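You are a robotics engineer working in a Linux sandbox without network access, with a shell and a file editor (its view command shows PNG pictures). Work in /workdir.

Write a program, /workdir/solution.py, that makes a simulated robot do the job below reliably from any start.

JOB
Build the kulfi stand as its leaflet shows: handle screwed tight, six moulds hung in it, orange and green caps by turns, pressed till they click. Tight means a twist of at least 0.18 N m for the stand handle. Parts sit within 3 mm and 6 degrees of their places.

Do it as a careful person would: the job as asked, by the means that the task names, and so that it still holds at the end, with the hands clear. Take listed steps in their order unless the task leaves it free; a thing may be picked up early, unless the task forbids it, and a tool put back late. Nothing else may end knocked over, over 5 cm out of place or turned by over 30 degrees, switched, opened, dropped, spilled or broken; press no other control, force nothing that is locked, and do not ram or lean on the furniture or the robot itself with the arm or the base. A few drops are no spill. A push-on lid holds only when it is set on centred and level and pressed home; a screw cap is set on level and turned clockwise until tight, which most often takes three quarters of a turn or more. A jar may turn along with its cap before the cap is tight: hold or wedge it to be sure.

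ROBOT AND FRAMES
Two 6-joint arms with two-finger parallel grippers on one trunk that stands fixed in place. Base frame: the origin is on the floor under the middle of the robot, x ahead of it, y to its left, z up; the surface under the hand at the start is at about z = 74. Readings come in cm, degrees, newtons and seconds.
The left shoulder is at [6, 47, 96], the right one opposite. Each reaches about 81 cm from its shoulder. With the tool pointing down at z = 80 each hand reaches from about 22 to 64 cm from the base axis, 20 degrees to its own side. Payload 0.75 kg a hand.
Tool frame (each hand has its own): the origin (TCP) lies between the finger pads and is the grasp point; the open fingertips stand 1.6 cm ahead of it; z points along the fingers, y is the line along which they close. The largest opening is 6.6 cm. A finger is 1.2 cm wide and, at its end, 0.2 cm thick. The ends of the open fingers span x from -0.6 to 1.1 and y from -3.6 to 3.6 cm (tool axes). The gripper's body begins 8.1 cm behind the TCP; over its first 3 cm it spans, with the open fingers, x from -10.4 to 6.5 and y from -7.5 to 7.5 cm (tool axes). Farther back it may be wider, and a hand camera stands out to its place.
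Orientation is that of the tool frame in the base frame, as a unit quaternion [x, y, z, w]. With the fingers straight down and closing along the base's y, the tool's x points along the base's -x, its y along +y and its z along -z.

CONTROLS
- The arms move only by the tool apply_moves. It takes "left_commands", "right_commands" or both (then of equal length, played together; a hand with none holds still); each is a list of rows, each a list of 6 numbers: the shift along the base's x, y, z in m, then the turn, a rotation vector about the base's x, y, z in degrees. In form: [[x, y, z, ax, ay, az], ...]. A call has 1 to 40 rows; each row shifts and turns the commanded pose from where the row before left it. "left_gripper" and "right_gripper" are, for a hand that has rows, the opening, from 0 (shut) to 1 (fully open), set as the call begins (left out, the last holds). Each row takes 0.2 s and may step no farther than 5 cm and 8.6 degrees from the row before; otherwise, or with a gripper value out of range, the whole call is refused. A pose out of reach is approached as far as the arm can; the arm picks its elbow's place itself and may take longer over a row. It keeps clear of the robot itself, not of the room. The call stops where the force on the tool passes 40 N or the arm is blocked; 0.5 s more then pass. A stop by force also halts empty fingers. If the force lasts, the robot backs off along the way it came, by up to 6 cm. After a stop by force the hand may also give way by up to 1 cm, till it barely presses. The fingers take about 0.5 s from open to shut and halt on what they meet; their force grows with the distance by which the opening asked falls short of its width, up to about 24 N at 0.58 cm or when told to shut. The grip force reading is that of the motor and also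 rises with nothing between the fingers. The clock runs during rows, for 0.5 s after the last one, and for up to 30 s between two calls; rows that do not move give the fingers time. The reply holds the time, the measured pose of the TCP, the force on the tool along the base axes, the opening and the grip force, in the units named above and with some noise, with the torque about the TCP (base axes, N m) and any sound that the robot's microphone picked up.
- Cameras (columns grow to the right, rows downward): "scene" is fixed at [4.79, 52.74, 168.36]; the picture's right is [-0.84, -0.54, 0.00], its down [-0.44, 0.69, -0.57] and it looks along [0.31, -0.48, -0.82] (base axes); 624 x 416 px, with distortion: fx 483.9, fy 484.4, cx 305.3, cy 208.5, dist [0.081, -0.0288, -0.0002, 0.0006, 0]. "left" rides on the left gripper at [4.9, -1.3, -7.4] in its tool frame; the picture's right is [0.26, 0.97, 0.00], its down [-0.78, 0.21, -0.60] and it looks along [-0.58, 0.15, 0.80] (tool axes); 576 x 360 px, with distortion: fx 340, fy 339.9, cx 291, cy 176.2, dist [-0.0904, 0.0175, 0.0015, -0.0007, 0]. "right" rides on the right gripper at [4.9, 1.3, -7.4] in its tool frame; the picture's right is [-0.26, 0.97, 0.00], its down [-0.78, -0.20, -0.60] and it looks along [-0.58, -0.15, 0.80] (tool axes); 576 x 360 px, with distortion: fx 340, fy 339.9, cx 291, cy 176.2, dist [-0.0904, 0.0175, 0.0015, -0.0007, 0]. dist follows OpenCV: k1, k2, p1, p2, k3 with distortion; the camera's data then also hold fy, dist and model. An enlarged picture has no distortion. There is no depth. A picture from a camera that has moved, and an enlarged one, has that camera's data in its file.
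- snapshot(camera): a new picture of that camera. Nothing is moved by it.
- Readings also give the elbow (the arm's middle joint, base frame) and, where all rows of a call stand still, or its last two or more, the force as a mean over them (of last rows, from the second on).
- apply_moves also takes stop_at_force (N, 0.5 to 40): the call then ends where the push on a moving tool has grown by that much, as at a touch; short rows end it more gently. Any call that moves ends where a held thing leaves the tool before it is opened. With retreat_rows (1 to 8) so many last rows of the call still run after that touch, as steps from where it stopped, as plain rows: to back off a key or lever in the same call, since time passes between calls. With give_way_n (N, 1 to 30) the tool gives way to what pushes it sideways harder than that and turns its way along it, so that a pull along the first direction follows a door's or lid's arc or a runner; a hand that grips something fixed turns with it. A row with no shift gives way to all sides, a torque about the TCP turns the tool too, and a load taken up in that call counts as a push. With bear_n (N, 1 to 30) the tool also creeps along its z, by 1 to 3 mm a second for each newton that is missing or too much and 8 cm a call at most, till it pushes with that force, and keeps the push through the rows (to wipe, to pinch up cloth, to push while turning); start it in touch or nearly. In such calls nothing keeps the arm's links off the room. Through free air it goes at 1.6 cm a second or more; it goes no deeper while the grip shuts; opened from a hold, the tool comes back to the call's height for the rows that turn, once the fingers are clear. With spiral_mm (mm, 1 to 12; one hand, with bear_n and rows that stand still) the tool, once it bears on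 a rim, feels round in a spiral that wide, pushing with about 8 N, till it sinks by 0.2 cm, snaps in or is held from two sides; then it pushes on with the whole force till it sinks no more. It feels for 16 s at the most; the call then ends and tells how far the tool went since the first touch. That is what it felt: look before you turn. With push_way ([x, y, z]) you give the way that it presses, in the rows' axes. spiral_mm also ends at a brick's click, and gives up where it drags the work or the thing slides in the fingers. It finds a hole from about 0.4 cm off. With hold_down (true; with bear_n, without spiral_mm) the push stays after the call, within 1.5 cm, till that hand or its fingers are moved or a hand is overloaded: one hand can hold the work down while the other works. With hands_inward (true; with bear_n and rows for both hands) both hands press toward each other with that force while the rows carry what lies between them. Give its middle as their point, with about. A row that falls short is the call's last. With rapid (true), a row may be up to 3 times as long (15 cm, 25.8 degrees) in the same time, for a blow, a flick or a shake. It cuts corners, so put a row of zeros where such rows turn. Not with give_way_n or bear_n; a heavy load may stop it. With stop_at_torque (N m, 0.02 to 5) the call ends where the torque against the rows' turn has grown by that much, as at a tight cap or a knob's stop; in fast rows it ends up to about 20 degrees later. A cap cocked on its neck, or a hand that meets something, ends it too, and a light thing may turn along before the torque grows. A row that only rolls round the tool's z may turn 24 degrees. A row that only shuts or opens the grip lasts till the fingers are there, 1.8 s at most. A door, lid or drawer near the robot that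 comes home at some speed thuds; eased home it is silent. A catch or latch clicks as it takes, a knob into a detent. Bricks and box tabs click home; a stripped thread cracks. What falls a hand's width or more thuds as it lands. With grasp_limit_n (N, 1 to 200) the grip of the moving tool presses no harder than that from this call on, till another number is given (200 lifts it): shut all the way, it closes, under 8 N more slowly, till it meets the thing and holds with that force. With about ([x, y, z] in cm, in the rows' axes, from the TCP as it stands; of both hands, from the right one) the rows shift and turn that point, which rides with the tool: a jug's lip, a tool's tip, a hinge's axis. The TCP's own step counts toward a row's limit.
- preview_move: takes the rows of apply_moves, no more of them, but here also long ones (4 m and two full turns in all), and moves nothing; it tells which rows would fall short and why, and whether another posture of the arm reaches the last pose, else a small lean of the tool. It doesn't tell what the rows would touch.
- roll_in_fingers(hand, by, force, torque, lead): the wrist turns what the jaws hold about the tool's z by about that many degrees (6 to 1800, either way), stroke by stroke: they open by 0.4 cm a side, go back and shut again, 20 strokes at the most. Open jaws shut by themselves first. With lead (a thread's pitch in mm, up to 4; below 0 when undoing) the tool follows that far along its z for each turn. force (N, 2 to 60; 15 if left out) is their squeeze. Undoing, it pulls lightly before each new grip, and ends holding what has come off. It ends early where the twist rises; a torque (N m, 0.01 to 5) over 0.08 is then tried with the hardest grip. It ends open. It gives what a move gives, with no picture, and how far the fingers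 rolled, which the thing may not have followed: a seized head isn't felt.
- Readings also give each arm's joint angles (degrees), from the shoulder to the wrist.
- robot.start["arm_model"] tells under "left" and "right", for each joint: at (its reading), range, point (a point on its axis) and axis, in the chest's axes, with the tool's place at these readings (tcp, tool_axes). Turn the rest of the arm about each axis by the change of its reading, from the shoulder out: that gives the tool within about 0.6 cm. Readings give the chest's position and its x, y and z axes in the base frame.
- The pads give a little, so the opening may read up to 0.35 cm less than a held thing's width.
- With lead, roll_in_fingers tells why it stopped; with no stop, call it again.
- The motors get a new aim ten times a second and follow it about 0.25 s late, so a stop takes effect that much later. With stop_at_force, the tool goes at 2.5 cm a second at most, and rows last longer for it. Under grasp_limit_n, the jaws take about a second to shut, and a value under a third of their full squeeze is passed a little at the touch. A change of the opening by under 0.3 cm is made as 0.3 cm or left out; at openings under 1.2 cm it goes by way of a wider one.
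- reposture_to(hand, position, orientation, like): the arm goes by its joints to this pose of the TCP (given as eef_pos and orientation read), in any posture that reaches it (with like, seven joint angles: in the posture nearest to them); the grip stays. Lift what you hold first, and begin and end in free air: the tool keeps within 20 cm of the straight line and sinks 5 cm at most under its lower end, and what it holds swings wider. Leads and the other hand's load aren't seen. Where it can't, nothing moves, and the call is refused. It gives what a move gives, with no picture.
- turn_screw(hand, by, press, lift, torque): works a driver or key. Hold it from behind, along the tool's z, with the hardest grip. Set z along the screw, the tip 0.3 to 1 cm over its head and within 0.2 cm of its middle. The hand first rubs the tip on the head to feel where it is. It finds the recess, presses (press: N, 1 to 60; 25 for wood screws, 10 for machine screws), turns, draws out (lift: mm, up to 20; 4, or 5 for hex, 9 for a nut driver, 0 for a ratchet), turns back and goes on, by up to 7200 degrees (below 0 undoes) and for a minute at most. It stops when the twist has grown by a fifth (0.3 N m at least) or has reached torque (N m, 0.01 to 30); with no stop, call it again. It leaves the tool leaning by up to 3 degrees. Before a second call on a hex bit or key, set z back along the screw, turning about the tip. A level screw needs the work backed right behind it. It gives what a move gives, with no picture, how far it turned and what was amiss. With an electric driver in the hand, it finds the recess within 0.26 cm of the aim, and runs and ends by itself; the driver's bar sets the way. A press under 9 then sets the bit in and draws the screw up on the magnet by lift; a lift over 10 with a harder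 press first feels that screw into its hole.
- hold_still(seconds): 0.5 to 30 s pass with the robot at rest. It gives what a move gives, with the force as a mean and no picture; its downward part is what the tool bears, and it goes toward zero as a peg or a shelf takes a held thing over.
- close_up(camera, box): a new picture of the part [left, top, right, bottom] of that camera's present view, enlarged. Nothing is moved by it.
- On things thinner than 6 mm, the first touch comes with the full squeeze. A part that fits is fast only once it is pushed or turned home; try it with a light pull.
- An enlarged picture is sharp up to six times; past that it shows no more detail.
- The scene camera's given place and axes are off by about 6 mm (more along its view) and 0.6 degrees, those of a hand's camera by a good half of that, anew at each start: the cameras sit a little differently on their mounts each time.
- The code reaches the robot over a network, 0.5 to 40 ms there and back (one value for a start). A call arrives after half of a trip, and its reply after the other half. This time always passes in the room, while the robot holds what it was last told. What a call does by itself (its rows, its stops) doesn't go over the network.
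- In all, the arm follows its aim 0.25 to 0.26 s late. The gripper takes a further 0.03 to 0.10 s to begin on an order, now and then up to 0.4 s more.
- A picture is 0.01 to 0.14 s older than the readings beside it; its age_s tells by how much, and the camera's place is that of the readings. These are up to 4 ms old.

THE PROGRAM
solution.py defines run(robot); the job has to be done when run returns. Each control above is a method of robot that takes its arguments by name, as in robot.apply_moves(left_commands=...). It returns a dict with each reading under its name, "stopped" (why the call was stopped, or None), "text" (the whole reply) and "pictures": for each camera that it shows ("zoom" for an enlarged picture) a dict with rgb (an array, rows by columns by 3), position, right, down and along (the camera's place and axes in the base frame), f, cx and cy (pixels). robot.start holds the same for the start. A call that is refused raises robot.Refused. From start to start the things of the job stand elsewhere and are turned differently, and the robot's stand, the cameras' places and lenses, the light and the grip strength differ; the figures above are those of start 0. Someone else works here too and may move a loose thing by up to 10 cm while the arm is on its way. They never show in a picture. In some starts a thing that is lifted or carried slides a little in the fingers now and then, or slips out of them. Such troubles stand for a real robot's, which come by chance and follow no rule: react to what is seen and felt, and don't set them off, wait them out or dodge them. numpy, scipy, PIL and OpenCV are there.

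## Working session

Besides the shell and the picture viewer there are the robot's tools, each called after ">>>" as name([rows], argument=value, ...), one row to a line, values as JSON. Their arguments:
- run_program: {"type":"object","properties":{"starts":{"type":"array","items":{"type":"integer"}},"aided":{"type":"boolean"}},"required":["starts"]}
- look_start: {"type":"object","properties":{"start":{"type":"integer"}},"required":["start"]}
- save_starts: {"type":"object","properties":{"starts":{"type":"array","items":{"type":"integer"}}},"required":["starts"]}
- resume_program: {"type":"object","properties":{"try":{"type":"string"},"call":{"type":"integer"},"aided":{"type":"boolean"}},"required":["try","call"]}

Start 0 reads:
time_s: 0.0
left_eef_pos: [31.89, 15.44, 101.72]
left_orientation: [0.001, 1.0, 0.006, -0.004]
left_contact_force: [-0.2, -0.4, -0.5]
left_ft_torque: [0.01, 0.0, -0.03]
left_finger_gap: 6.61
left_gripper_force: 0.0
left_joint angles: [50.7, 10.4, 0.0, 84.9, 0.0, 85.6, 50.6]
left_elbow: [13.08, 38.3, 124.4]
right_eef_pos: [31.41, -16.44, 109.57]
right_orientation: [0.0, 1.0, -0.004, -0.004]
right_contact_force: [0.3, 0.5, 0.1]
right_ft_torque: [-0.02, 0.02, 0.04]
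right_finger_gap: 6.61
right_gripper_force: 0.2
right_joint angles: [50.2, 8.6, 0.0, 72.3, 0.0, 99.9, 50.2]
right_elbow: [12.6, -39.0, 124.79]
chest position: [0.01, -0.0, 96.0]
chest axes: [[1.0, 0.0, 0.0], [0.0, 1.0, 0.0], [0.0, 0.0, 1.0]]
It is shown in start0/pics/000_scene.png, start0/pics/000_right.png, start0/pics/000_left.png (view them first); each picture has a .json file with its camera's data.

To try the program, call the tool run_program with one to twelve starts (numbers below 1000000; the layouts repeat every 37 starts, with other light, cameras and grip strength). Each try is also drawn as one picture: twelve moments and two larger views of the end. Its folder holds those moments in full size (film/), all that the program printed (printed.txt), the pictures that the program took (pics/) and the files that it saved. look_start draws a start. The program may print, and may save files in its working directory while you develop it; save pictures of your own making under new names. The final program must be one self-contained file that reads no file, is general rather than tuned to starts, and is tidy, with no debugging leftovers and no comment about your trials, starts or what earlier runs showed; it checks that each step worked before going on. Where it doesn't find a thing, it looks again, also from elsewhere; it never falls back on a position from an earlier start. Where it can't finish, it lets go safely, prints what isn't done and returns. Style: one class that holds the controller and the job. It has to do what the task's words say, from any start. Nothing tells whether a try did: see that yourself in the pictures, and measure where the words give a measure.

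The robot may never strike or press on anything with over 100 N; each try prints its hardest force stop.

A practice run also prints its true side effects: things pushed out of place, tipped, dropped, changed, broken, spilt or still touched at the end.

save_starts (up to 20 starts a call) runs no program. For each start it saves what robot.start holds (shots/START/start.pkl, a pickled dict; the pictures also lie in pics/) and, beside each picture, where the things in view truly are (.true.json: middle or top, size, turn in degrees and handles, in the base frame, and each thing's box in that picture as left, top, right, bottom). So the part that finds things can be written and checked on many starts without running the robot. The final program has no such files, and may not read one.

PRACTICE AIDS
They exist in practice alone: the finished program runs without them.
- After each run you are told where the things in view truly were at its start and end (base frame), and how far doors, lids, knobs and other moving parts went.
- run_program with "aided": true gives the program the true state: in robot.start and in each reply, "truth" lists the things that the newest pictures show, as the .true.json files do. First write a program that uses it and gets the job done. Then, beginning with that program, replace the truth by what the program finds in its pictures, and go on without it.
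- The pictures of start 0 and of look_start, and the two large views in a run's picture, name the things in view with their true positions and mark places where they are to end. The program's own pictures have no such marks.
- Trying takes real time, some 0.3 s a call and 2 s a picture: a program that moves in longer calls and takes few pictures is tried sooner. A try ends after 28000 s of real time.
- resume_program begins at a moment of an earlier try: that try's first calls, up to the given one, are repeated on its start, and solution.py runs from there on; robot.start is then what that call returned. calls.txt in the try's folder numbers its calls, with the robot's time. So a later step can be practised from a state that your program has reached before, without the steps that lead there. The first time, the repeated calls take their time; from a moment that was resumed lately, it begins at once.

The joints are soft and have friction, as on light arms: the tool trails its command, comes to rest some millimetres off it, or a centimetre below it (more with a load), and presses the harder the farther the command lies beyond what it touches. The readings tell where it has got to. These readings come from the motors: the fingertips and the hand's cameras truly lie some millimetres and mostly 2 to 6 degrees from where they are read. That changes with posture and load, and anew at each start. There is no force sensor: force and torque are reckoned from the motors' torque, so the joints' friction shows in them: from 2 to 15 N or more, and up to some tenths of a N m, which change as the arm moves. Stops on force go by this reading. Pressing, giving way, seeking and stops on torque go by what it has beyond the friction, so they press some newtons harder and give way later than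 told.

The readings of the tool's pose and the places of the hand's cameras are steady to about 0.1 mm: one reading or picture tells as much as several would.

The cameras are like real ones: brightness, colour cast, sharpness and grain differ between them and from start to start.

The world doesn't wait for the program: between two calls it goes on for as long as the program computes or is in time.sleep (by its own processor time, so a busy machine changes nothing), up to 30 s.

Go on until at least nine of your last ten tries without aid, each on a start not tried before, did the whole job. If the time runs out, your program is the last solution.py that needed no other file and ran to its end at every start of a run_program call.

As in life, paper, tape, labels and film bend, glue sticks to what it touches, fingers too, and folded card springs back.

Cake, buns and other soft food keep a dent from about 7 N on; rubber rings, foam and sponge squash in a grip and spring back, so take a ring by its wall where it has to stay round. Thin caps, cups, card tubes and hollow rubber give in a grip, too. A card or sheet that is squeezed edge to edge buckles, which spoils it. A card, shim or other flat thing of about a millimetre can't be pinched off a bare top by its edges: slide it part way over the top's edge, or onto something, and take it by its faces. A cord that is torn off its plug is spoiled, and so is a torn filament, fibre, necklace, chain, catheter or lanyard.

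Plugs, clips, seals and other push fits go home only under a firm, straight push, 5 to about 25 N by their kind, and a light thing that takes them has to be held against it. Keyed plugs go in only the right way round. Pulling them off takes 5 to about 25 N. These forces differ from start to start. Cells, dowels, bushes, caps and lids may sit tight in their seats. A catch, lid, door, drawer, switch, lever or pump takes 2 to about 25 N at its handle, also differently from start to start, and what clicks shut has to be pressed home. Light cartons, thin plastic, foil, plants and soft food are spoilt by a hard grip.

```bash
cd /workdir; ls -laR . | head -60; cat start0/pics/*.json; nproc; free -g; python3 -V
```

```text
.:
total 16
drwxr-xr-x  4 agent agent 4096 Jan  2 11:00 .
drwxr-xr-x 22 root  root  4096 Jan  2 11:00 ..
drwxr-xr-x  2 agent agent 4096 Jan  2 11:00 pics
drwxr-xr-x  3 agent agent 4096 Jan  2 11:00 start0

./pics:
total 8
drwxr-xr-x 2 agent agent 4096 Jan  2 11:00 .
drwxr-xr-x 4 agent agent 4096 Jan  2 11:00 ..

./start0:
total 12
drwxr-xr-x 3 agent agent 4096 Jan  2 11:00 .
drwxr-xr-x 4 agent agent 4096 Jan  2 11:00 ..
drwxr-xr-x 2 agent agent 4096 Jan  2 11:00 pics

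./start0/pics:
total 972
drwxr-xr-x 2 agent agent   4096 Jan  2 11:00 .
drwxr-xr-x 3 agent agent   4096 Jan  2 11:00 ..
-rw-r--r-- 1 agent agent    271 Jan  1  1970 000_left.json
-rw-r--r-- 1 agent agent 314041 Jan  1  1970 000_left.png
-rw-r--r-- 1 agent agent    278 Jan  1  1970 000_right.json
-rw-r--r-- 1 agent agent 260462 Jan  1  1970 000_right.png
-rw-r--r-- 1 agent agent    274 Jan  1  1970 000_scene.json
-rw-r--r-- 1 agent agent 394293 Jan  1  1970 000_scene.png
{"position": [27.06, 14.12, 109.16], "right": [-0.2555, 0.9667, 0.0148], "down": [0.7809, 0.1973, 0.5927], "along": [0.57, 0.163, -0.8053], "f": 340.0, "cx": 291.0, "cy": 176.2, "fy": 339.9, "dist": [-0.0904, 0.0175, 0.0015, -0.0007, 0], "model": "radial", "age_s": 0.05}{"position": [26.64, -15.11, 117.02], "right": [0.2549, 0.9669, -0.0103], "down": [0.7807, -0.1995, 0.5923], "along": [0.5706, -0.1591, -0.8057], "f": 340.0, "cx": 291.0, "cy": 176.2, "fy": 339.9, "dist": [-0.0904, 0.0175, 0.0015, -0.0007, 0], "model": "radial", "age_s": 0.044}{"position": [4.79, 52.74, 168.36], "right": [-0.8431, -0.5378, 0.0], "down": [-0.4416, 0.6924, -0.5706], "along": [0.3069, -0.4811, -0.8212], "f": 483.9, "cx": 305.3, "cy": 208.5, "fy": 484.4, "dist": [0.081, -0.0288, -0.0002, 0.0006, 0], "model": "radial", "age_s": 0.058}2
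               total        used        free      shared  buff/cache   available
Mem:               3           0           3           0           0           3
Swap:              0           0           0
Python 3.13.15
```

View /workdir/start0/pics/000_scene.png

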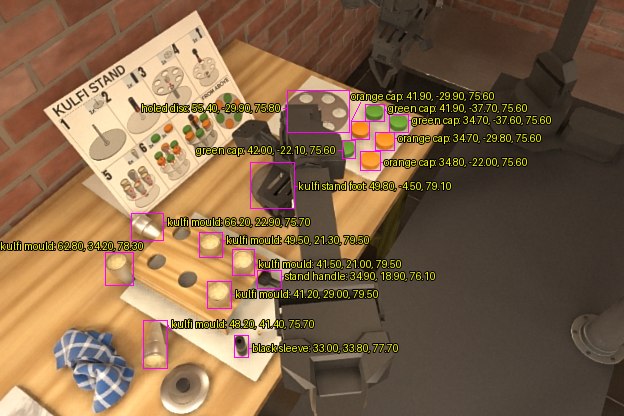

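View /workdir/start0/pics/000_right.png

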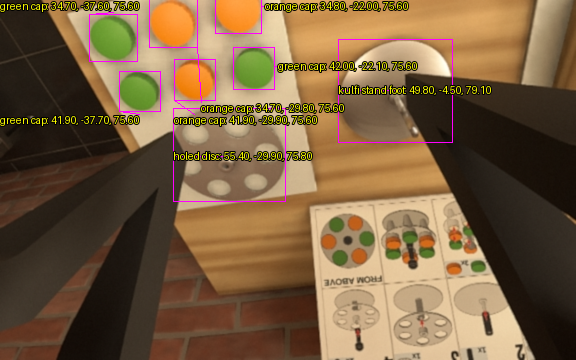

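View /workdir/start0/pics/000_left.png

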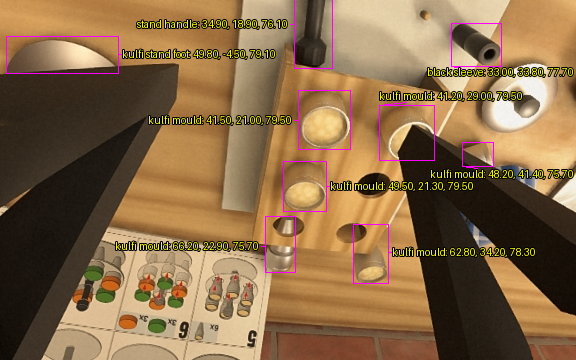

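>>> save_starts(starts=[0,1,2,3,4,5,6,7,8,9,10,11,12,13,14,15,16,17,18,19])

```text
shots/0: start.pkl, pics/000_scene.true.json, pics/000_right.true.json, pics/000_left.true.json
shots/1: start.pkl, pics/000_scene.true.json, pics/000_right.true.json, pics/000_left.true.json
shots/2: start.pkl, pics/000_scene.true.json, pics/000_right.true.json, pics/000_left.true.json
shots/3: start.pkl, pics/000_scene.true.json, pics/000_right.true.json, pics/000_left.true.json
shots/4: start.pkl, pics/000_scene.true.json, pics/000_right.true.json, pics/000_left.true.json
shots/5: start.pkl, pics/000_scene.true.json, pics/000_right.true.json, pics/000_left.true.json
shots/6: start.pkl, pics/000_scene.true.json, pics/000_right.true.json, pics/000_left.true.json
shots/7: start.pkl, pics/000_scene.true.json, pics/000_right.true.json, pics/000_left.true.json
shots/8: start.pkl, pics/000_scene.true.json, pics/000_right.true.json, pics/000_left.true.json
shots/9: start.pkl, pics/000_scene.true.json, pics/000_right.true.json, pics/000_left.true.json
shots/10: start.pkl, pics/000_scene.true.json, pics/000_right.true.json, pics/000_left.true.json
shots/11: start.pkl, pics/000_scene.true.json, pics/000_right.true.json, pics/000_left.true.json
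shots/12: start.pkl, pics/000_scene.true.json, pics/000_right.true.json, pics/000_left.true.json
shots/13: start.pkl, pics/000_scene.true.json, pics/000_right.true.json, pics/000_left.true.json
shots/14: start.pkl, pics/000_scene.true.json, pics/000_right.true.json, pics/000_left.true.json
shots/15: start.pkl, pics/000_scene.true.json, pics/000_right.true.json, pics/000_left.true.json
shots/16: start.pkl, pics/000_scene.true.json, pics/000_right.true.json, pics/000_left.true.json
shots/17: start.pkl, pics/000_scene.true.json, pics/000_right.true.json, pics/000_left.true.json
shots/18: start.pkl, pics/000_scene.true.json, pics/000_right.true.json, pics/000_left.true.json
shots/19: start.pkl, pics/000_scene.true.json, pics/000_right.true.json, pics/000_left.true.json
```

>>> save_starts(starts=[20,21,22,23,24,25,26,27,28,29,30,31,32,33,34,35,36])

```text
shots/20: start.pkl, pics/000_scene.true.json, pics/000_right.true.json, pics/000_left.true.json
shots/21: start.pkl, pics/000_scene.true.json, pics/000_right.true.json, pics/000_left.true.json
shots/22: start.pkl, pics/000_scene.true.json, pics/000_right.true.json, pics/000_left.true.json
shots/23: start.pkl, pics/000_scene.true.json, pics/000_right.true.json, pics/000_left.true.json
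shots/24: start.pkl, pics/000_scene.true.json, pics/000_right.true.json, pics/000_left.true.json
shots/25: start.pkl, pics/000_scene.true.json, pics/000_right.true.json, pics/000_left.true.json
shots/26: start.pkl, pics/000_scene.true.json, pics/000_right.true.json, pics/000_left.true.json
shots/27: start.pkl, pics/000_scene.true.json, pics/000_right.true.json, pics/000_left.true.json
shots/28: start.pkl, pics/000_scene.true.json, pics/000_right.true.json, pics/000_left.true.json
shots/29: start.pkl, pics/000_scene.true.json, pics/000_right.true.json, pics/000_left.true.json
shots/30: start.pkl, pics/000_scene.true.json, pics/000_right.true.json, pics/000_left.true.json
shots/31: start.pkl, pics/000_scene.true.json, pics/000_right.true.json, pics/000_left.true.json
shots/32: start.pkl, pics/000_scene.true.json, pics/000_right.true.json, pics/000_left.true.json
shots/33: start.pkl, pics/000_scene.true.json, pics/000_right.true.json, pics/000_left.true.json
shots/34: start.pkl, pics/000_scene.true.json, pics/000_right.true.json, pics/000_left.true.json
shots/35: start.pkl, pics/000_scene.true.json, pics/000_right.true.json, pics/000_left.true.json
shots/36: start.pkl, pics/000_scene.true.json, pics/000_right.true.json, pics/000_left.true.json
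```

```bash
cd /workdir; ls -R shots/0; cat shots/0/pics/000_scene.true.json; echo; cat shots/0/pics/000_left.true.json; python3 -c "
import pickle
s=pickle.load(open('shots/0/start.pkl','rb'))
for k,v in s.items():
    if k=='pictures':
        for c,p in v.items(): print(c,{a:(b if a!='rgb' else b.shape) for a,b in p.items()})
    else: print(k,':',v)
"; pip list 2>/dev/null
```

```text
shots/0:
pics
start.pkl

shots/0/pics:
000_left.json
000_left.png
000_left.true.json
000_right.json
000_right.png
000_right.true.json
000_scene.json
000_scene.png
000_scene.true.json
{"time_s": 0.0, "things": [{"name": "kulfi stand foot", "centre": [49.8, -4.5, 79.1], "size": [15.2, 15.2, 10.2], "yaw": -173.0, "tilt": 0, "foot_top_z": [74.0, 84.2], "box": [250, 162, 294, 208]}, {"name": "black sleeve", "centre": [33.0, 33.8, 77.7], "size": [2.0, 2.0, 5.8], "yaw": -40.0, "tilt": 0, "foot_top_z": [74.8, 80.6], "box": [234, 335, 248, 357]}, {"name": "holed disc", "centre": [55.4, -29.9, 75.8], "size": [17.6, 17.6, 2.0], "yaw": -90.0, "tilt": 0, "foot_top_z": [74.8, 76.8], "box": [287, 90, 349, 132]}, {"name": "kulfi mould", "centre": [41.2, 29.0, 79.5], "size": [4.2, 4.2, 8.6], "yaw": 92.0, "tilt": 0, "foot_top_z": [75.2, 83.8], "box": [207, 281, 231, 308]}, {"name": "kulfi mould", "centre": [48.2, 41.4, 75.7], "size": [4.2, 4.2, 8.6], "yaw": 170.0, "tilt": 77, "foot_top_z": [72.4, 79.0], "box": [143, 320, 167, 368]}, {"name": "kulfi mould", "centre": [62.8, 34.2, 78.3], "size": [4.2, 4.2, 8.6], "yaw": -121.0, "tilt": 0, "foot_top_z": [74.0, 82.6], "box": [105, 252, 133, 285]}, {"name": "kulfi mould", "centre": [41.5, 21.0, 79.5], "size": [4.2, 4.2, 8.6], "yaw": 92.0, "tilt": 0, "foot_top_z": [75.2, 83.8], "box": [232, 249, 254, 275]}, {"name": "kulfi mould", "centre": [49.5, 21.3, 79.5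], "size": [4.2, 4.2, 8.6], "yaw": 92.0, "tilt": 0, "foot_top_z": [75.2, 83.8], "box": [199, 232, 222, 257]}, {"name": "kulfi mould", "centre": [66.2, 22.9, 75.7], "size": [4.2, 4.2, 8.6], "yaw": 38.0, "tilt": 77, "foot_top_z": [72.5, 79.0], "box": [131, 213, 163, 240]}, {"name": "stand handle", "centre": [34.9, 18.9, 76.1], "size": [2.9, 2.9, 8.4], "yaw": -88.0, "tilt": 87, "foot_top_z": [73.9, 78.3], "box": [257, 270, 281, 288]}, {"name": "orange cap", "centre": [34.8, -22.0, 75.6], "size": [4.8, 4.8, 1.6], "yaw": 90.0, "tilt": 0, "foot_top_z": [74.8, 76.4], "box": [360, 151, 380, 170]}, {"name": "green cap", "centre": [34.7, -37.6, 75.6], "size": [4.8, 4.8, 1.6], "yaw": 90.0, "tilt": 0, "foot_top_z": [74.8, 76.4], "box": [389, 114, 408, 132]}, {"name": "orange cap", "centre": [34.7, -29.8, 75.6], "size": [4.8, 4.8, 1.6], "yaw": 90.0, "tilt": 0, "foot_top_z": [74.8, 76.4], "box": [375, 132, 394, 150]}, {"name": "green cap", "centre": [42.0, -22.1, 75.6], "size": [4.8, 4.8, 1.6], "yaw": 90.0, "tilt": 0, "foot_top_z": [74.8, 76.4], "box": [342, 140, 355, 158]}, {"name": "orange cap", "centre": [41.9, -29.9, 75.6], "size": [4.8, 4.8, 1.6], "yaw": 90.0, "tilt": 0, "foot_top_z": [74.8, 76.4], "box": [351, 121, 369, 139]}, {"name": "green cap", "centre": [41.9, -37.7, 75.6], "size": [4.8, 4.8, 1.6], "yaw": 90.0, "tilt": 0, "foot_top_z": [74.8, 76.4], "box": [365, 104, 384, 121]}]}
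{"time_s": 0.0, "things": [{"name": "kulfi stand foot", "centre": [49.8, -4.5, 79.1], "size": [15.2, 15.2, 10.2], "yaw": -173.0, "tilt": 0, "foot_top_z": [74.0, 84.2], "box": [6, 36, 118, 73]}, {"name": "black sleeve", "centre": [33.0, 33.8, 77.7], "size": [2.0, 2.0, 5.8], "yaw": -40.0, "tilt": 0, "foot_top_z": [74.8, 80.6], "box": [451, 23, 501, 66]}, {"name": "holed disc", "centre": [55.4, -29.9, 75.8], "size": [17.6, 17.6, 2.0], "yaw": -90.0, "tilt": 0, "foot_top_z": [74.8, 76.8]}, {"name": "kulfi mould", "centre": [41.2, 29.0, 79.5], "size": [4.2, 4.2, 8.6], "yaw": 92.0, "tilt": 0, "foot_top_z": [75.2, 83.8], "box": [379, 105, 434, 160]}, {"name": "kulfi mould", "centre": [48.2, 41.4, 75.7], "size": [4.2, 4.2, 8.6], "yaw": 170.0, "tilt": 77, "foot_top_z": [72.4, 79.0], "box": [462, 142, 493, 166]}, {"name": "kulfi mould", "centre": [62.8, 34.2, 78.3], "size": [4.2, 4.2, 8.6], "yaw": -121.0, "tilt": 0, "foot_top_z": [74.0, 82.6], "box": [353, 224, 388, 283]}, {"name": "kulfi mould", "centre": [41.5, 21.0, 79.5], "size": [4.2, 4.2, 8.6], "yaw": 92.0, "tilt": 0, "foot_top_z": [75.2, 83.8], "box": [298, 90, 350, 149]}, {"name": "kulfi mould", "centre": [49.5, 21.3, 79.5], "size": [4.2, 4.2, 8.6], "yaw": 92.0, "tilt": 0, "foot_top_z": [75.2, 83.8], "box": [283, 161, 326, 211]}, {"name": "kulfi mould", "centre": [66.2, 22.9, 75.7], "size": [4.2, 4.2, 8.6], "yaw": 38.0, "tilt": 77, "foot_top_z": [72.5, 79.0], "box": [265, 216, 295, 272]}, {"name": "stand handle", "centre": [34.9, 18.9, 76.1], "size": [2.9, 2.9, 8.4], "yaw": -88.0, "tilt": 87, "foot_top_z": [73.9, 78.3], "box": [294, -18, 332, 68]}, {"name": "orange cap", "centre": [34.8, -22.0, 75.6], "size": [4.8, 4.8, 1.6], "yaw": 90.0, "tilt": 0, "foot_top_z": [74.8, 76.4]}, {"name": "green cap", "centre": [34.7, -37.6,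 75.6], "size": [4.8, 4.8, 1.6], "yaw": 90.0, "tilt": 0, "foot_top_z": [74.8, 76.4]}, {"name": "orange cap", "centre": [34.7, -29.8, 75.6], "size": [4.8, 4.8, 1.6], "yaw": 90.0, "tilt": 0, "foot_top_z": [74.8, 76.4]}, {"name": "green cap", "centre": [42.0, -22.1, 75.6], "size": [4.8, 4.8, 1.6], "yaw": 90.0, "tilt": 0, "foot_top_z": [74.8, 76.4]}, {"name": "orange cap", "centre": [41.9, -29.9, 75.6], "size": [4.8, 4.8, 1.6], "yaw": 90.0, "tilt": 0, "foot_top_z": [74.8, 76.4]}, {"name": "green cap", "centre": [41.9, -37.7, 75.6], "size": [4.8, 4.8, 1.6], "yaw": 90.0, "tilt": 0, "foot_top_z": [74.8, 76.4]}]}stopped : None
text : time_s: 0.0
left_eef_pos: [31.89, 15.44, 101.72]
left_orientation: [0.001, 1.0, 0.006, -0.004]
left_contact_force: [-0.2, -0.4, -0.5]
left_ft_torque: [0.01, 0.0, -0.03]
left_finger_gap: 6.61
left_gripper_force: 0.0
left_joint angles: [50.7, 10.4, 0.0, 84.9, 0.0, 85.6, 50.6]
left_elbow: [13.08, 38.3, 124.4]
right_eef_pos: [31.41, -16.44, 109.57]
right_orientation: [0.0, 1.0, -0.004, -0.004]
right_contact_force: [0.3, 0.5, 0.1]
right_ft_torque: [-0.02, 0.02, 0.04]
right_finger_gap: 6.61
right_gripper_force: 0.2
right_joint angles: [50.2, 8.6, 0.0, 72.3, 0.0, 99.9, 50.2]
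right_elbow: [12.6, -39.0, 124.79]
chest position: [0.01, -0.0, 96.0]
chest axes: [[1.0, 0.0, 0.0], [0.0, 1.0, 0.0], [0.0, 0.0, 1.0]]
time_s : 0.0
left_eef_pos : [31.89, 15.44, 101.72]
left_orientation : [0.001, 1.0, 0.006, -0.004]
left_contact_force : [-0.2, -0.4, -0.5]
left_ft_torque : [0.01, 0.0, -0.03]
left_finger_gap : 6.61
left_gripper_force : 0.0
left_joint angles : [50.7, 10.4, 0.0, 84.9, 0.0, 85.6, 50.6]
left_elbow : [13.08, 38.3, 124.4]
right_eef_pos : [31.41, -16.44, 109.57]
right_orientation : [0.0, 1.0, -0.004, -0.004]
right_contact_force : [0.3, 0.5, 0.1]
right_ft_torque : [-0.02, 0.02, 0.04]
right_finger_gap : 6.61
right_gripper_force : 0.2
right_joint angles : [50.2, 8.6, 0.0, 72.3, 0.0, 99.9, 50.2]
right_elbow : [12.6, -39.0, 124.79]
chest position : [0.01, -0.0, 96.0]
chest axes : [[1.0, 0.0, 0.0], [0.0, 1.0, 0.0], [0.0, 0.0, 1.0]]
scene {'position': array([  4.79,  52.74, 168.36]), 'right': array([-0.8431, -0.5378,  0.    ]), 'down': array([-0.4416,  0.6924, -0.5706]), 'along': array([ 0.3069, -0.4811, -0.8212]), 'f': 483.9, 'cx': 305.3, 'cy': 208.5, 'fy': 484.4, 'dist': array([ 0.081 , -0.0288, -0.0002,  0.0006,  0.    ]), 'model': 'radial', 'age_s': 0.058, 'rgb': (416, 624, 3)}
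right {'position': array([ 26.64, -15.11, 117.02]), 'right': array([ 0.2549,  0.9669, -0.0103]), 'down': array([ 0.7807, -0.1995,  0.5923]), 'along': array([ 0.5706, -0.1591, -0.8057]), 'f': 340.0, 'cx': 291.0, 'cy': 176.2, 'fy': 339.9, 'dist': array([-0.0904,  0.0175,  0.0015, -0.0007,  0.    ]), 'model': 'radial', 'age_s': 0.044, 'rgb': (360, 576, 3)}
left {'position': array([ 27.06,  14.12, 109.16]), 'right': array([-0.2555,  0.9667,  0.0148]), 'down': array([0.7809, 0.1973, 0.5927]), 'along': array([ 0.57  ,  0.163 , -0.8053]), 'f': 340.0, 'cx': 291.0, 'cy': 176.2, 'fy': 339.9, 'dist': array([-0.0904,  0.0175,  0.0015, -0.0007,  0.    ]), 'model': 'radial', 'age_s': 0.05, 'rgb': (360, 576, 3)}
arm_model : {'left': {'at': [50.67, 10.38, 0.0, 84.88, -0.04, 85.62, 50.56], 'range': [[-175.0, 175.0], [-104.0, 70.0], [0.0, 0.0], [2.0, 178.0], [-175.0, 175.0], [-105.0, 126.0], [-175.0, 175.0]], 'point': [[6.0, 47.0, -4.81], [6.0, 47.0, 0.0], [6.0, 47.0, 0.0], [13.14, 38.29, 28.44], [25.76, 22.88, 26.6], [32.07, 15.18, 25.68], [31.98, 15.31, 15.21]], 'axis': [[0.0, 0.0, -1.0], [0.7735, 0.6338, 0.0], [0.0, 0.0, 0.0], [0.7735, 0.6338, 0.0], [-0.6311, 0.7702, 0.0917], [0.7735, 0.6337, 0.0008], [0.0092, -0.0124, 0.9999]], 'slides': [False, False, False, False, False, False, False], 'tcp': [31.9, 15.43, 5.71], 'tool_axes': [[-1.0, 0.001, 0.0084], [0.0011, 0.9999, 0.0124], [-0.0084, 0.0124, -0.9999]]}, 'right': {'at': [50.24, 8.56, 0.0, 72.27, 0.05, 99.87, 50.16], 'range': [[-175.0, 175.0], [-104.0, 70.0], [0.0, 0.0], [2.0, 178.0], [-175.0, 175.0], [-105.0, 126.0], [-175.0, 175.0]], 'point': [[6.0, -47.0, -4.8], [6.0, -47.0, 0.0], [6.0, -47.0, 0.0], [12.62, -39.04, 28.78], [25.25, -23.86, 31.96], [31.57, -16.27, 33.55], [31.48, -16.37, 23.08]], 'axis': [[0.0, 0.0, 1.0], [-0.7687,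 0.6396, 0.0], [0.0, 0.0, 0.0], [-0.7687, 0.6396, 0.0], [0.6315, 0.7589, 0.1592], [-0.7688, 0.6395, 0.0008], [-0.0085, -0.0089, -0.9999]], 'slides': [False, False, False, False, False, False, False], 'tcp': [31.41, -16.45, 13.58], 'tool_axes': [[-1.0, -0.0007, 0.0077], [-0.0008, 1.0, -0.0089], [-0.0077, -0.0089, -0.9999]]}}
```

```bash
cd /workdir; mkdir -p dev tmp; cat > dev/mont.py <<'E'
import sys,cv2,numpy as np
def mont(files,out,cols=3,scale=1):
    ims=[cv2.imread(f) if isinstance(f,str) else f for f in files]
    ims=[cv2.resize(i,None,fx=scale,fy=scale,interpolation=cv2.INTER_CUBIC if scale>1 else cv2.INTER_AREA) for i in ims]
    h=max(i.shape[0] for i in ims);w=max(i.shape[1] for i in ims)
    rows=(len(ims)+cols-1)//cols
    M=np.zeros((rows*h,cols*w,3),np.uint8)
    for k,i in enumerate(ims):
        M[k//cols*h:k//cols*h+i.shape[0],k%cols*w:k%cols*w+i.shape[1]]=i
    cv2.imwrite(out,M)
if __name__=='__main__':
    mont(sys.argv[4:],sys.argv[1],int(sys.argv[2]),float(sys.argv[3]))
E
python3 dev/mont.py tmp/a.png 3 1 shots/{0,1,2,3,4,5,6,7,8}/pics/000_scene.png
python3 - <<'E'
import json
for s in range(37):
    t=json.load(open(f'/workdir/shots/{s}/pics/000_scene.true.json'))['things']
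    d={}
    for k in t: d.setdefault(k['name'],[]).append(k)
    f=lambda k:'(%.0f,%.0f,%.1f t%d y%d)'%(*k['centre'],k['tilt'],k['yaw'])
    print(s,' | '.join(n.split()[-1]+' '+' '.join(f(k) for k in v) for n,v in d.items() if 'cap' not in n))
E
python3 -c "
import numpy,scipy,cv2,PIL;print(numpy.__version__,scipy.__version__,cv2.__version__,PIL.__version__)"; python3 -c "import matplotlib" ; python3 -c "import numba"; python3 -c "import torch"; which gcc g++ cc
```

```text
0 foot (50,-4,79.1 t0 y-173) | sleeve (33,34,77.7 t0 y-40) | disc (55,-30,75.8 t0 y-90) | mould (41,29,79.5 t0 y92) (48,41,75.7 t77 y170) (63,34,78.3 t0 y-121) (42,21,79.5 t0 y92) (50,21,79.5 t0 y92) (66,23,75.7 t77 y38) | handle (35,19,76.1 t87 y-88)
1 foot (34,-9,79.1 t0 y2) | sleeve (56,7,76.9 t0 y-61) | disc (50,-35,75.8 t0 y-88) | mould (41,33,79.1 t0 y159) (45,25,79.5 t0 y90) (53,25,79.5 t0 y90) (28,23,79.1 t0 y53) (45,17,79.5 t0 y90) (53,17,79.5 t0 y90) | handle (24,18,75.7 t94 y129)
2 foot (55,2,79.1 t0 y-130) | sleeve (37,30,77.7 t0 y78) | disc (62,-32,75.8 t0 y-6) | mould (50,34,79.5 t0 y88) (58,34,79.5 t0 y88) (66,40,79.1 t0 y-53) (49,14,75.7 t77 y-4) (62,18,79.1 t0 y-16) (66,26,79.5 t0 y88) | handle (43,24,76.1 t87 y147)
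3 foot (57,3,79.1 t0 y-98) | sleeve (50,41,77.7 t0 y128) | disc (63,-25,75.8 t0 y-90) | mould (51,34,79.5 t0 y91) (59,34,79.5 t0 y91) (67,34,79.5 t0 y91) (52,26,79.5 t0 y91) (55,16,78.3 t0 y11) (71,18,79.1 t0 y34) | handle (42,29,76.1 t87 y-138)
4 foot (52,-3,79.1 t0 y-70) | sleeve (40,35,77.7 t0 y177) | disc (59,-35,75.8 t0 y-80) | mould (50,36,79.1 t0 y104) (55,30,79.5 t0 y91) (71,34,75.7 t77 y-93) (47,21,79.5 t0 y91) (55,22,79.5 t0 y91) (61,15,79.1 t0 y-31) | handle (37,27,76.1 t87 y94)
5 foot (52,-2,79.1 t0 y54) | sleeve (39,21,77.7 t0 y95) | disc (60,-27,75.8 t0 y166) | mould (45,29,79.5 t0 y91) (53,29,79.5 t0 y91) (59,43,75.8 t77 y57) (46,13,79.1 t0 y112) (53,21,79.5 t0 y91) (61,21,79.5 t0 y91) | handle (33,17,75.9 t81 y-180)
6 foot (54,-8,79.1 t0 y-174) | sleeve (46,38,77.7 t0 y111) | disc (53,-30,75.8 t0 y-90) | mould (42,30,79.5 t0 y90) (50,30,79.5 t0 y90) (58,30,79.5 t0 y90) (37,12,78.3 t0 y165) (54,10,76.0 t86 y2) (58,22,79.5 t0 y90) | handle (32,24,76.1 t86 y-161)
7 foot (48,9,79.1 t0 y178) | sleeve (48,24,77.7 t0 y-52) | disc (51,-18,75.8 t0 y-179) | mould (36,40,79.5 t0 y89) (45,46,79.1 t0 y-85) (61,42,75.8 t77 y89) (39,19,75.7 t77 y162) (44,32,79.5 t0 y89) (52,32,79.5 t0 y89) | handle (27,26,75.9 t81 y-116)
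8 foot (43,-1,79.1 t0 y92) | sleeve (49,19,77.7 t0 y-111) | disc (56,-24,75.8 t0 y-89) | mould (46,40,79.1 t0 y-172) (53,46,75.7 t77 y-159) (58,34,79.5 t0 y99) (44,23,79.5 t0 y99) (52,24,79.5 t0 y99) (60,26,79.5 t0 y99) | handle (34,24,76.1 t87 y-119)
9 foot (48,4,79.1 t0 y86) | sleeve (32,38,77.7 t0 y109) | disc (56,-17,75.8 t0 y-1) | mould (44,34,79.5 t0 y85) (52,34,79.5 t0 y85) (60,33,79.5 t0 y85) (41,19,79.1 t0 y-68) (55,18,79.1 t0 y37) (63,18,79.1 t0 y-65) | handle (30,30,75.8 t79 y89)
10 foot (60,-4,79.1 t0 y-74) | sleeve (49,35,77.7 t0 y41) | disc (65,-29,75.8 t0 y-87) | mould (52,30,79.5 t0 y90) (60,30,79.5 t0 y90) (68,30,79.5 t0 y90) (45,21,79.1 t0 y-139) (59,14,79.1 t0 y7) (65,12,78.3 t0 y110) | handle (41,12,75.7 t94 y-142)
11 foot (51,-1,79.1 t0 y180) | sleeve (31,18,77.7 t0 y-98) | disc (54,-20,75.8 t0 y176) | mould (43,34,79.5 t0 y94) (51,34,79.5 t0 y94) (59,35,79.5 t0 y94) (48,14,75.8 t79 y-120) (52,26,79.5 t0 y94) (58,20,79.1 t0 y19) | handle (33,28,75.9 t82 y99)
12 foot (57,-8,79.1 t0 y102) | sleeve (43,29,77.7 t0 y152) | disc (63,-35,75.8 t0 y-90) | mould (52,24,79.5 t0 y89) (63,33,78.3 t0 y-14) (68,24,79.5 t0 y89) (52,16,79.5 t0 y89) (60,16,79.5 t0 y89) (68,16,79.5 t0 y89) | handle (45,8,75.8 t79 y-156)
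13 foot (49,0,79.1 t0 y-93) | sleeve (27,24,77.7 t0 y163) | disc (50,-31,75.8 t0 y-90) | mould (37,30,79.5 t0 y90) (45,30,79.5 t0 y90) (53,30,79.5 t0 y90) (40,14,79.1 t0 y-51) (45,22,79.5 t0 y90) (57,16,79.1 t0 y171) | handle (24,19,75.7 t94 y153)
14 foot (49,8,79.1 t0 y138) | sleeve (69,37,76.9 t0 y-92) | disc (58,-22,75.8 t0 y-89) | mould (41,35,76.5 t77 y-115) (55,39,79.5 t0 y89) (63,39,79.5 t0 y89) (41,22,76.2 t91 y-7) (50,24,79.1 t0 y127) (64,24,79.1 t0 y-150) | handle (35,27,76.1 t87 y158)
15 foot (64,6,79.1 t0 y102) | sleeve (41,30,77.7 t0 y103) | disc (65,-20,75.8 t0 y-92) | mould (53,38,79.5 t0 y88) (61,46,79.1 t0 y-9) (70,46,79.1 t0 y-123) (53,30,79.5 t0 y88) (61,30,79.5 t0 y88) (69,30,79.5 t0 y88) | handle (47,33,76.1 t87 y141)
16 foot (45,-7,79.1 t0 y150) | sleeve (64,35,76.9 t0 y-107) | disc (59,-33,75.8 t0 y-89) | mould (47,25,79.5 t0 y90) (55,25,79.5 t0 y90) (69,23,78.3 t0 y84) (49,4,75.7 t77 y-156) (57,10,79.1 t0 y78) (65,4,75.7 t77 y-66) | handle (41,11,76.1 t87 y75)
17 foot (53,-4,79.1 t0 y2) | sleeve (47,31,77.7 t0 y-140) | disc (61,-35,75.8 t0 y-90) | mould (47,25,79.5 t0 y90) (55,25,79.5 t0 y90) (63,25,79.5 t0 y90) (52,9,79.1 t0 y-85) (63,4,75.7 t77 y32) (63,17,79.5 t0 y90) | handle (36,19,76.1 t87 y-4)
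18 foot (49,-8,79.1 t0 y178) | sleeve (37,10,77.7 t0 y-74) | disc (59,-35,75.8 t0 y-91) | mould (46,23,79.5 t0 y88) (54,23,79.5 t0 y88) (62,23,79.5 t0 y88) (46,15,79.5 t0 y88) (49,8,79.1 t0 y137) (57,7,79.1 t0 y13) | handle (39,19,76.1 t87 y89)
19 foot (61,-10,79.1 t0 y-3) | sleeve (42,7,75.0 t90 y115) | disc (68,-35,75.8 t0 y-90) | mould (58,24,79.5 t0 y90) (65,35,76.1 t90 y-1) (74,24,79.5 t0 y90) (62,4,76.0 t86 y175) (66,16,79.5 t0 y90) (74,16,79.5 t0 y90) | handle (49,9,75.7 t94 y-87)
20 foot (44,-4,79.1 t0 y55) | disc (48,-36,75.8 t0 y-1) | mould (37,30,79.5 t0 y90) (45,30,79.5 t0 y90) (62,26,75.7 t77 y-116) (37,22,79.5 t0 y90) (45,15,79.1 t0 y26) (57,15,79.1 t0 y-149) | handle (29,15,75.7 t94 y-101)
21 foot (50,-0,79.1 t0 y-53) | sleeve (39,33,77.7 t0 y-76) | disc (64,-35,75.8 t0 y-165) | mould (51,40,76.0 t87 y177) (57,40,78.3 t0 y-165) (68,36,79.1 t0 y-70) (52,22,79.5 t0 y90) (60,22,79.5 t0 y90) (68,22,79.5 t0 y90) | handle (40,19,76.1 t87 y75)
22 foot (51,-0,79.1 t0 y21) | sleeve (44,42,77.7 t0 y-26) | disc (54,-25,75.8 t0 y-89) | mould (42,35,79.5 t0 y90) (50,35,79.5 t0 y90) (58,35,79.5 t0 y90) (42,27,79.5 t0 y90) (44,18,78.3 t0 y102) (58,20,79.1 t0 y-39) | handle (27,31,75.7 t77 y-130)
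23 foot (48,-8,79.1 t0 y15) | sleeve (39,17,77.7 t0 y156) | disc (59,-33,75.8 t0 y-86) | mould (47,25,79.5 t0 y90) (55,25,79.5 t0 y90) (63,25,79.5 t0 y90) (49,7,78.3 t0 y-46) (55,17,79.5 t0 y90) (59,7,78.3 t0 y118) | handle (33,10,75.8 t79 y180)
24 foot (55,-2,79.1 t0 y-66) | sleeve (59,15,77.7 t0 y-172) | disc (60,-24,75.8 t0 y178) | mould (47,30,79.5 t0 y90) (55,30,79.5 t0 y90) (63,30,79.5 t0 y90) (49,12,78.3 t0 y-25) (55,22,79.5 t0 y90) (68,12,78.3 t0 y113) | handle (41,25,76.1 t87 y-26)
25 foot (46,-7,79.1 t0 y167) | sleeve (35,29,77.7 t0 y-20) | disc (58,-38,75.8 t0 y-2) | mould (42,22,76.5 t77 y39) (52,31,79.1 t0 y-76) (63,24,79.5 t0 y93) (40,14,79.1 t0 y18) (55,16,79.5 t0 y93) (63,16,79.5 t0 y93) | handle (32,11,75.7 t78 y124)
26 foot (44,1,79.1 t0 y27) | sleeve (33,31,77.7 t0 y-138) | disc (60,-30,75.8 t0 y98) | mould (45,34,79.5 t0 y88) (52,40,79.1 t0 y-123) (61,33,79.5 t0 y88) (46,18,79.1 t0 y72) (52,26,79.5 t0 y88) (55,18,79.1 t0 y175) | handle (33,18,76.1 t87 y0)
27 foot (58,10,79.1 t0 y35) | sleeve (69,50,76.9 t0 y80) | disc (58,-20,75.8 t0 y-90) | mould (46,40,79.5 t0 y90) (54,40,79.5 t0 y90) (70,41,76.0 t86 y-98) (50,25,79.1 t0 y-166) (54,32,79.5 t0 y90) (62,25,79.1 t0 y135) | handle (40,22,75.7 t94 y-33)
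28 foot (39,5,79.1 t0 y-39) | sleeve (39,25,77.7 t0 y-173) | disc (56,-18,75.8 t0 y3) | mould (45,35,79.5 t0 y88) (55,41,79.1 t0 y-146) (63,41,79.1 t0 y-20) (44,27,79.5 t0 y88) (52,26,79.5 t0 y88) (60,26,79.5 t0 y88) | handle (32,31,75.9 t80 y-163)
29 foot (57,4,79.1 t0 y18) | sleeve (48,42,77.7 t0 y27) | disc (67,-17,75.8 t0 y93) | mould (43,33,79.1 t0 y60) (60,35,79.5 t0 y90) (68,35,79.5 t0 y90) (52,27,79.5 t0 y90) (60,27,79.5 t0 y90) (66,19,79.1 t0 y-143) | handle (38,16,75.3 t87 y-119)
30 foot (43,-11,79.1 t0 y-14) | sleeve (35,21,77.7 t0 y-171) | disc (54,-33,75.8 t0 y78) | mould (41,24,79.1 t0 y75) (48,26,79.1 t0 y-170) (57,27,79.1 t0 y-123) (40,10,79.5 t0 y93) (48,10,79.5 t0 y93) (62,14,78.3 t0 y-120) | handle (34,5,76.1 t87 y76)
31 foot (54,3,79.1 t0 y-96) | sleeve (37,36,77.7 t0 y-162) | disc (55,-18,75.8 t0 y5) | mould (42,31,79.5 t0 y94) (50,32,79.5 t0 y94) (55,45,75.8 t79 y7) (32,23,76.6 t77 y-69) (50,24,79.5 t0 y94) (58,24,79.5 t0 y94) | handle (29,18,75.7 t94 y-130)
32 foot (49,7,79.1 t0 y-57) | sleeve (40,45,77.7 t0 y-161) | disc (63,-20,75.8 t0 y-88) | mould (47,42,76.5 t77 y92) (59,46,79.1 t0 y3) (70,54,75.8 t76 y150) (52,32,79.5 t0 y90) (60,32,79.5 t0 y90) (77,41,75.8 t80 y48) | handle (38,33,75.8 t80 y103)
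33 foot (47,4,79.1 t0 y45) | sleeve (51,40,77.7 t0 y168) | disc (60,-26,75.8 t0 y106) | mould (47,35,79.5 t0 y90) (55,35,79.5 t0 y90) (63,35,79.5 t0 y90) (47,27,79.5 t0 y90) (53,14,75.7 t77 y-175) (63,17,78.3 t0 y138) | handle (41,30,76.1 t87 y-108)
34 foot (57,4,79.1 t0 y76) | sleeve (47,40,77.7 t0 y-46) | disc (64,-23,75.8 t0 y-87) | mould (52,35,79.5 t0 y90) (60,35,79.5 t0 y90) (64,43,79.1 t0 y44) (55,19,79.1 t0 y155) (60,27,79.5 t0 y90) (68,27,79.5 t0 y90) | handle (44,18,75.7 t94 y-82)
35 foot (55,-14,79.1 t0 y-9) | sleeve (39,27,77.7 t0 y6) | disc (62,-44,75.8 t0 y0) | mould (52,25,79.1 t0 y-3) (56,18,79.5 t0 y87) (64,18,79.5 t0 y87) (42,10,79.1 t0 y-98) (54,1,76.2 t92 y-5) (65,3,79.1 t0 y-153) | handle (32,17,75.3 t87 y179)
36 foot (40,2,79.1 t0 y-83) | sleeve (60,40,77.7 t0 y109) | disc (56,-31,75.8 t0 y-172) | mould (43,34,79.5 t0 y87) (51,34,79.5 t0 y87) (59,34,79.5 t0 y87) (37,14,75.7 t77 y-28) (46,15,76.0 t87 y159) (55,19,79.1 t0 y160) | handle (29,32,75.8 t80 y113)
2.3.5 1.16.1 4.12.0 12.3.0Traceback (most recent call last):
  File "<string>", line 1, in <module>
    import matplotlib
ModuleNotFoundError: No module named 'matplotlib'
Traceback (most recent call last):
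  File "<string>", line 1, in <module>
    import numba
ModuleNotFoundError: No module named 'numba'
Traceback (most recent call last):
  File "<string>", line 1, in <module>
    import torch
ModuleNotFoundError: No module named 'torch'
which: no gcc in (/usr/local/sbin:/usr/local/bin:/usr/sbin:/usr/bin:/sbin:/bin)
which: no g++ in (/usr/local/sbin:/usr/local/bin:/usr/sbin:/usr/bin:/sbin:/bin)
which: no cc in (/usr/local/sbin:/usr/local/bin:/usr/sbin:/usr/bin:/sbin:/bin)
```

View /workdir/tmp/a.png

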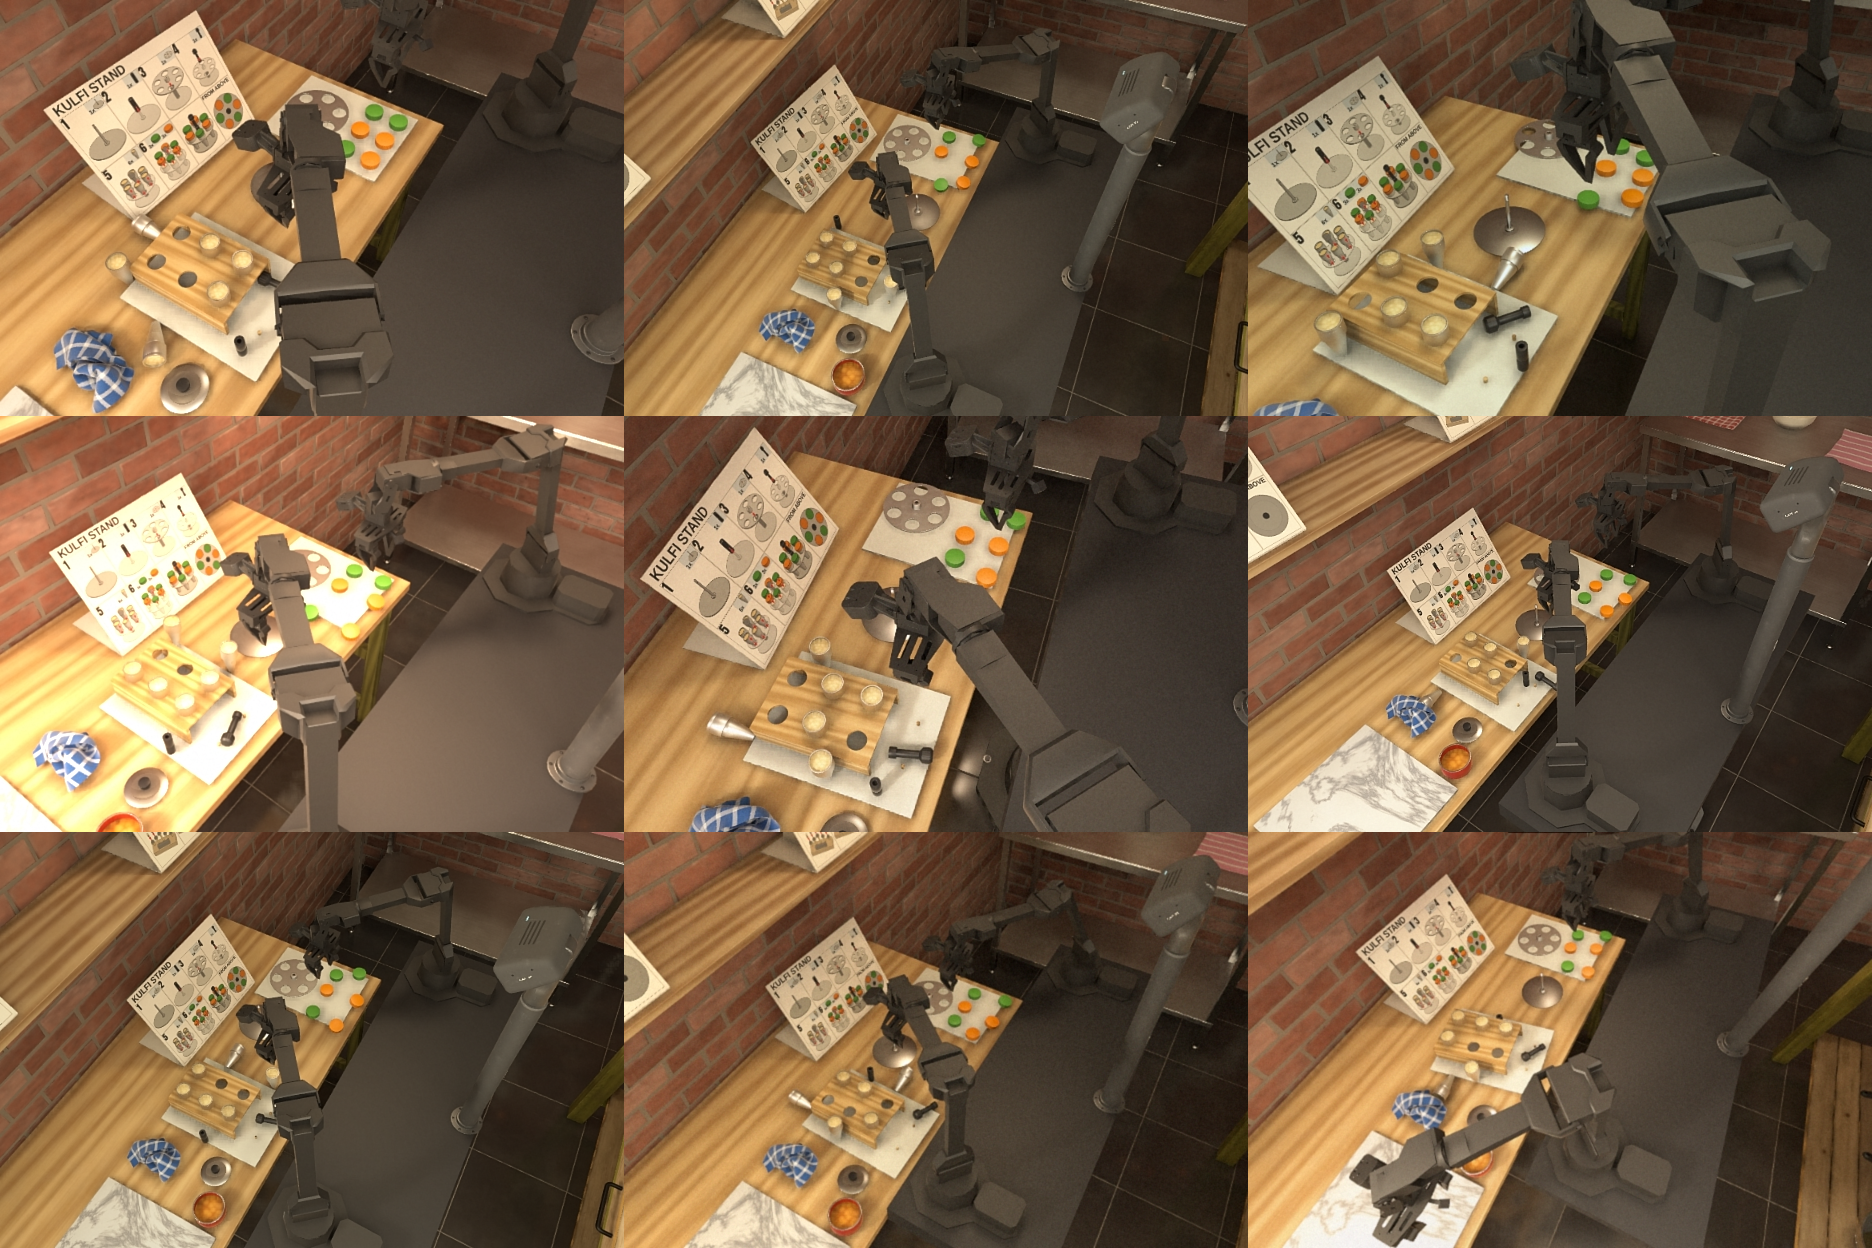

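```bash
cd /workdir; cat > solution.py <<'E'
import numpy as np, time
def run(robot):
    print([a for a in dir(robot) if not a.startswith('_')])
    print(robot.start.keys())
    print(robot.start.get('truth'))
    t=time.time()
    r=robot.close_up(camera='scene',box=[40,5,260,215]); print(r['text'],time.time()-t)
    print({k:(v if k!='rgb' else v.shape) for k,v in r['pictures']['zoom'].items()})
    r=robot.close_up(camera='scene',box=[50,40,170,160])
    r=robot.close_up(camera='scene',box=[130,10,250,130])
    r=robot.close_up(camera='scene',box=[90,110,220,215])
    r=robot.close_up(camera='scene',box=[100,200,300,380])
    r=robot.close_up(camera='right',box=[160,90,300,210])
    r=robot.close_up(camera='right',box=[320,30,470,150])
    r=robot.close_up(camera='right',box=[80,0,290,120])
    r=robot.close_up(camera='left',box=[260,0,520,200])
    r=robot.close_up(camera='left',box=[250,180,420,300])
    t=time.time()
    r=robot.apply_moves(left_commands=[[0,0,0.01,0,0,0]]*3); print(r['text'],time.time()-t, r.keys(), r['pictures'].keys())
    t=time.time()
    r=robot.hold_still(seconds=0.5); print(r['text'],time.time()-t, r.keys())
    t=time.time()
    r=robot.snapshot(camera='left'); print(r['text'],time.time()-t, r.keys())
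    r=robot.preview_move(left_commands=[[0.4,0,-0.2,0,0,0]]); print(r)
    r=robot.preview_move(left_commands=[[0.1,0,-0.2,0,0,0]]); print(r)
E
```

```text
(no output)
```

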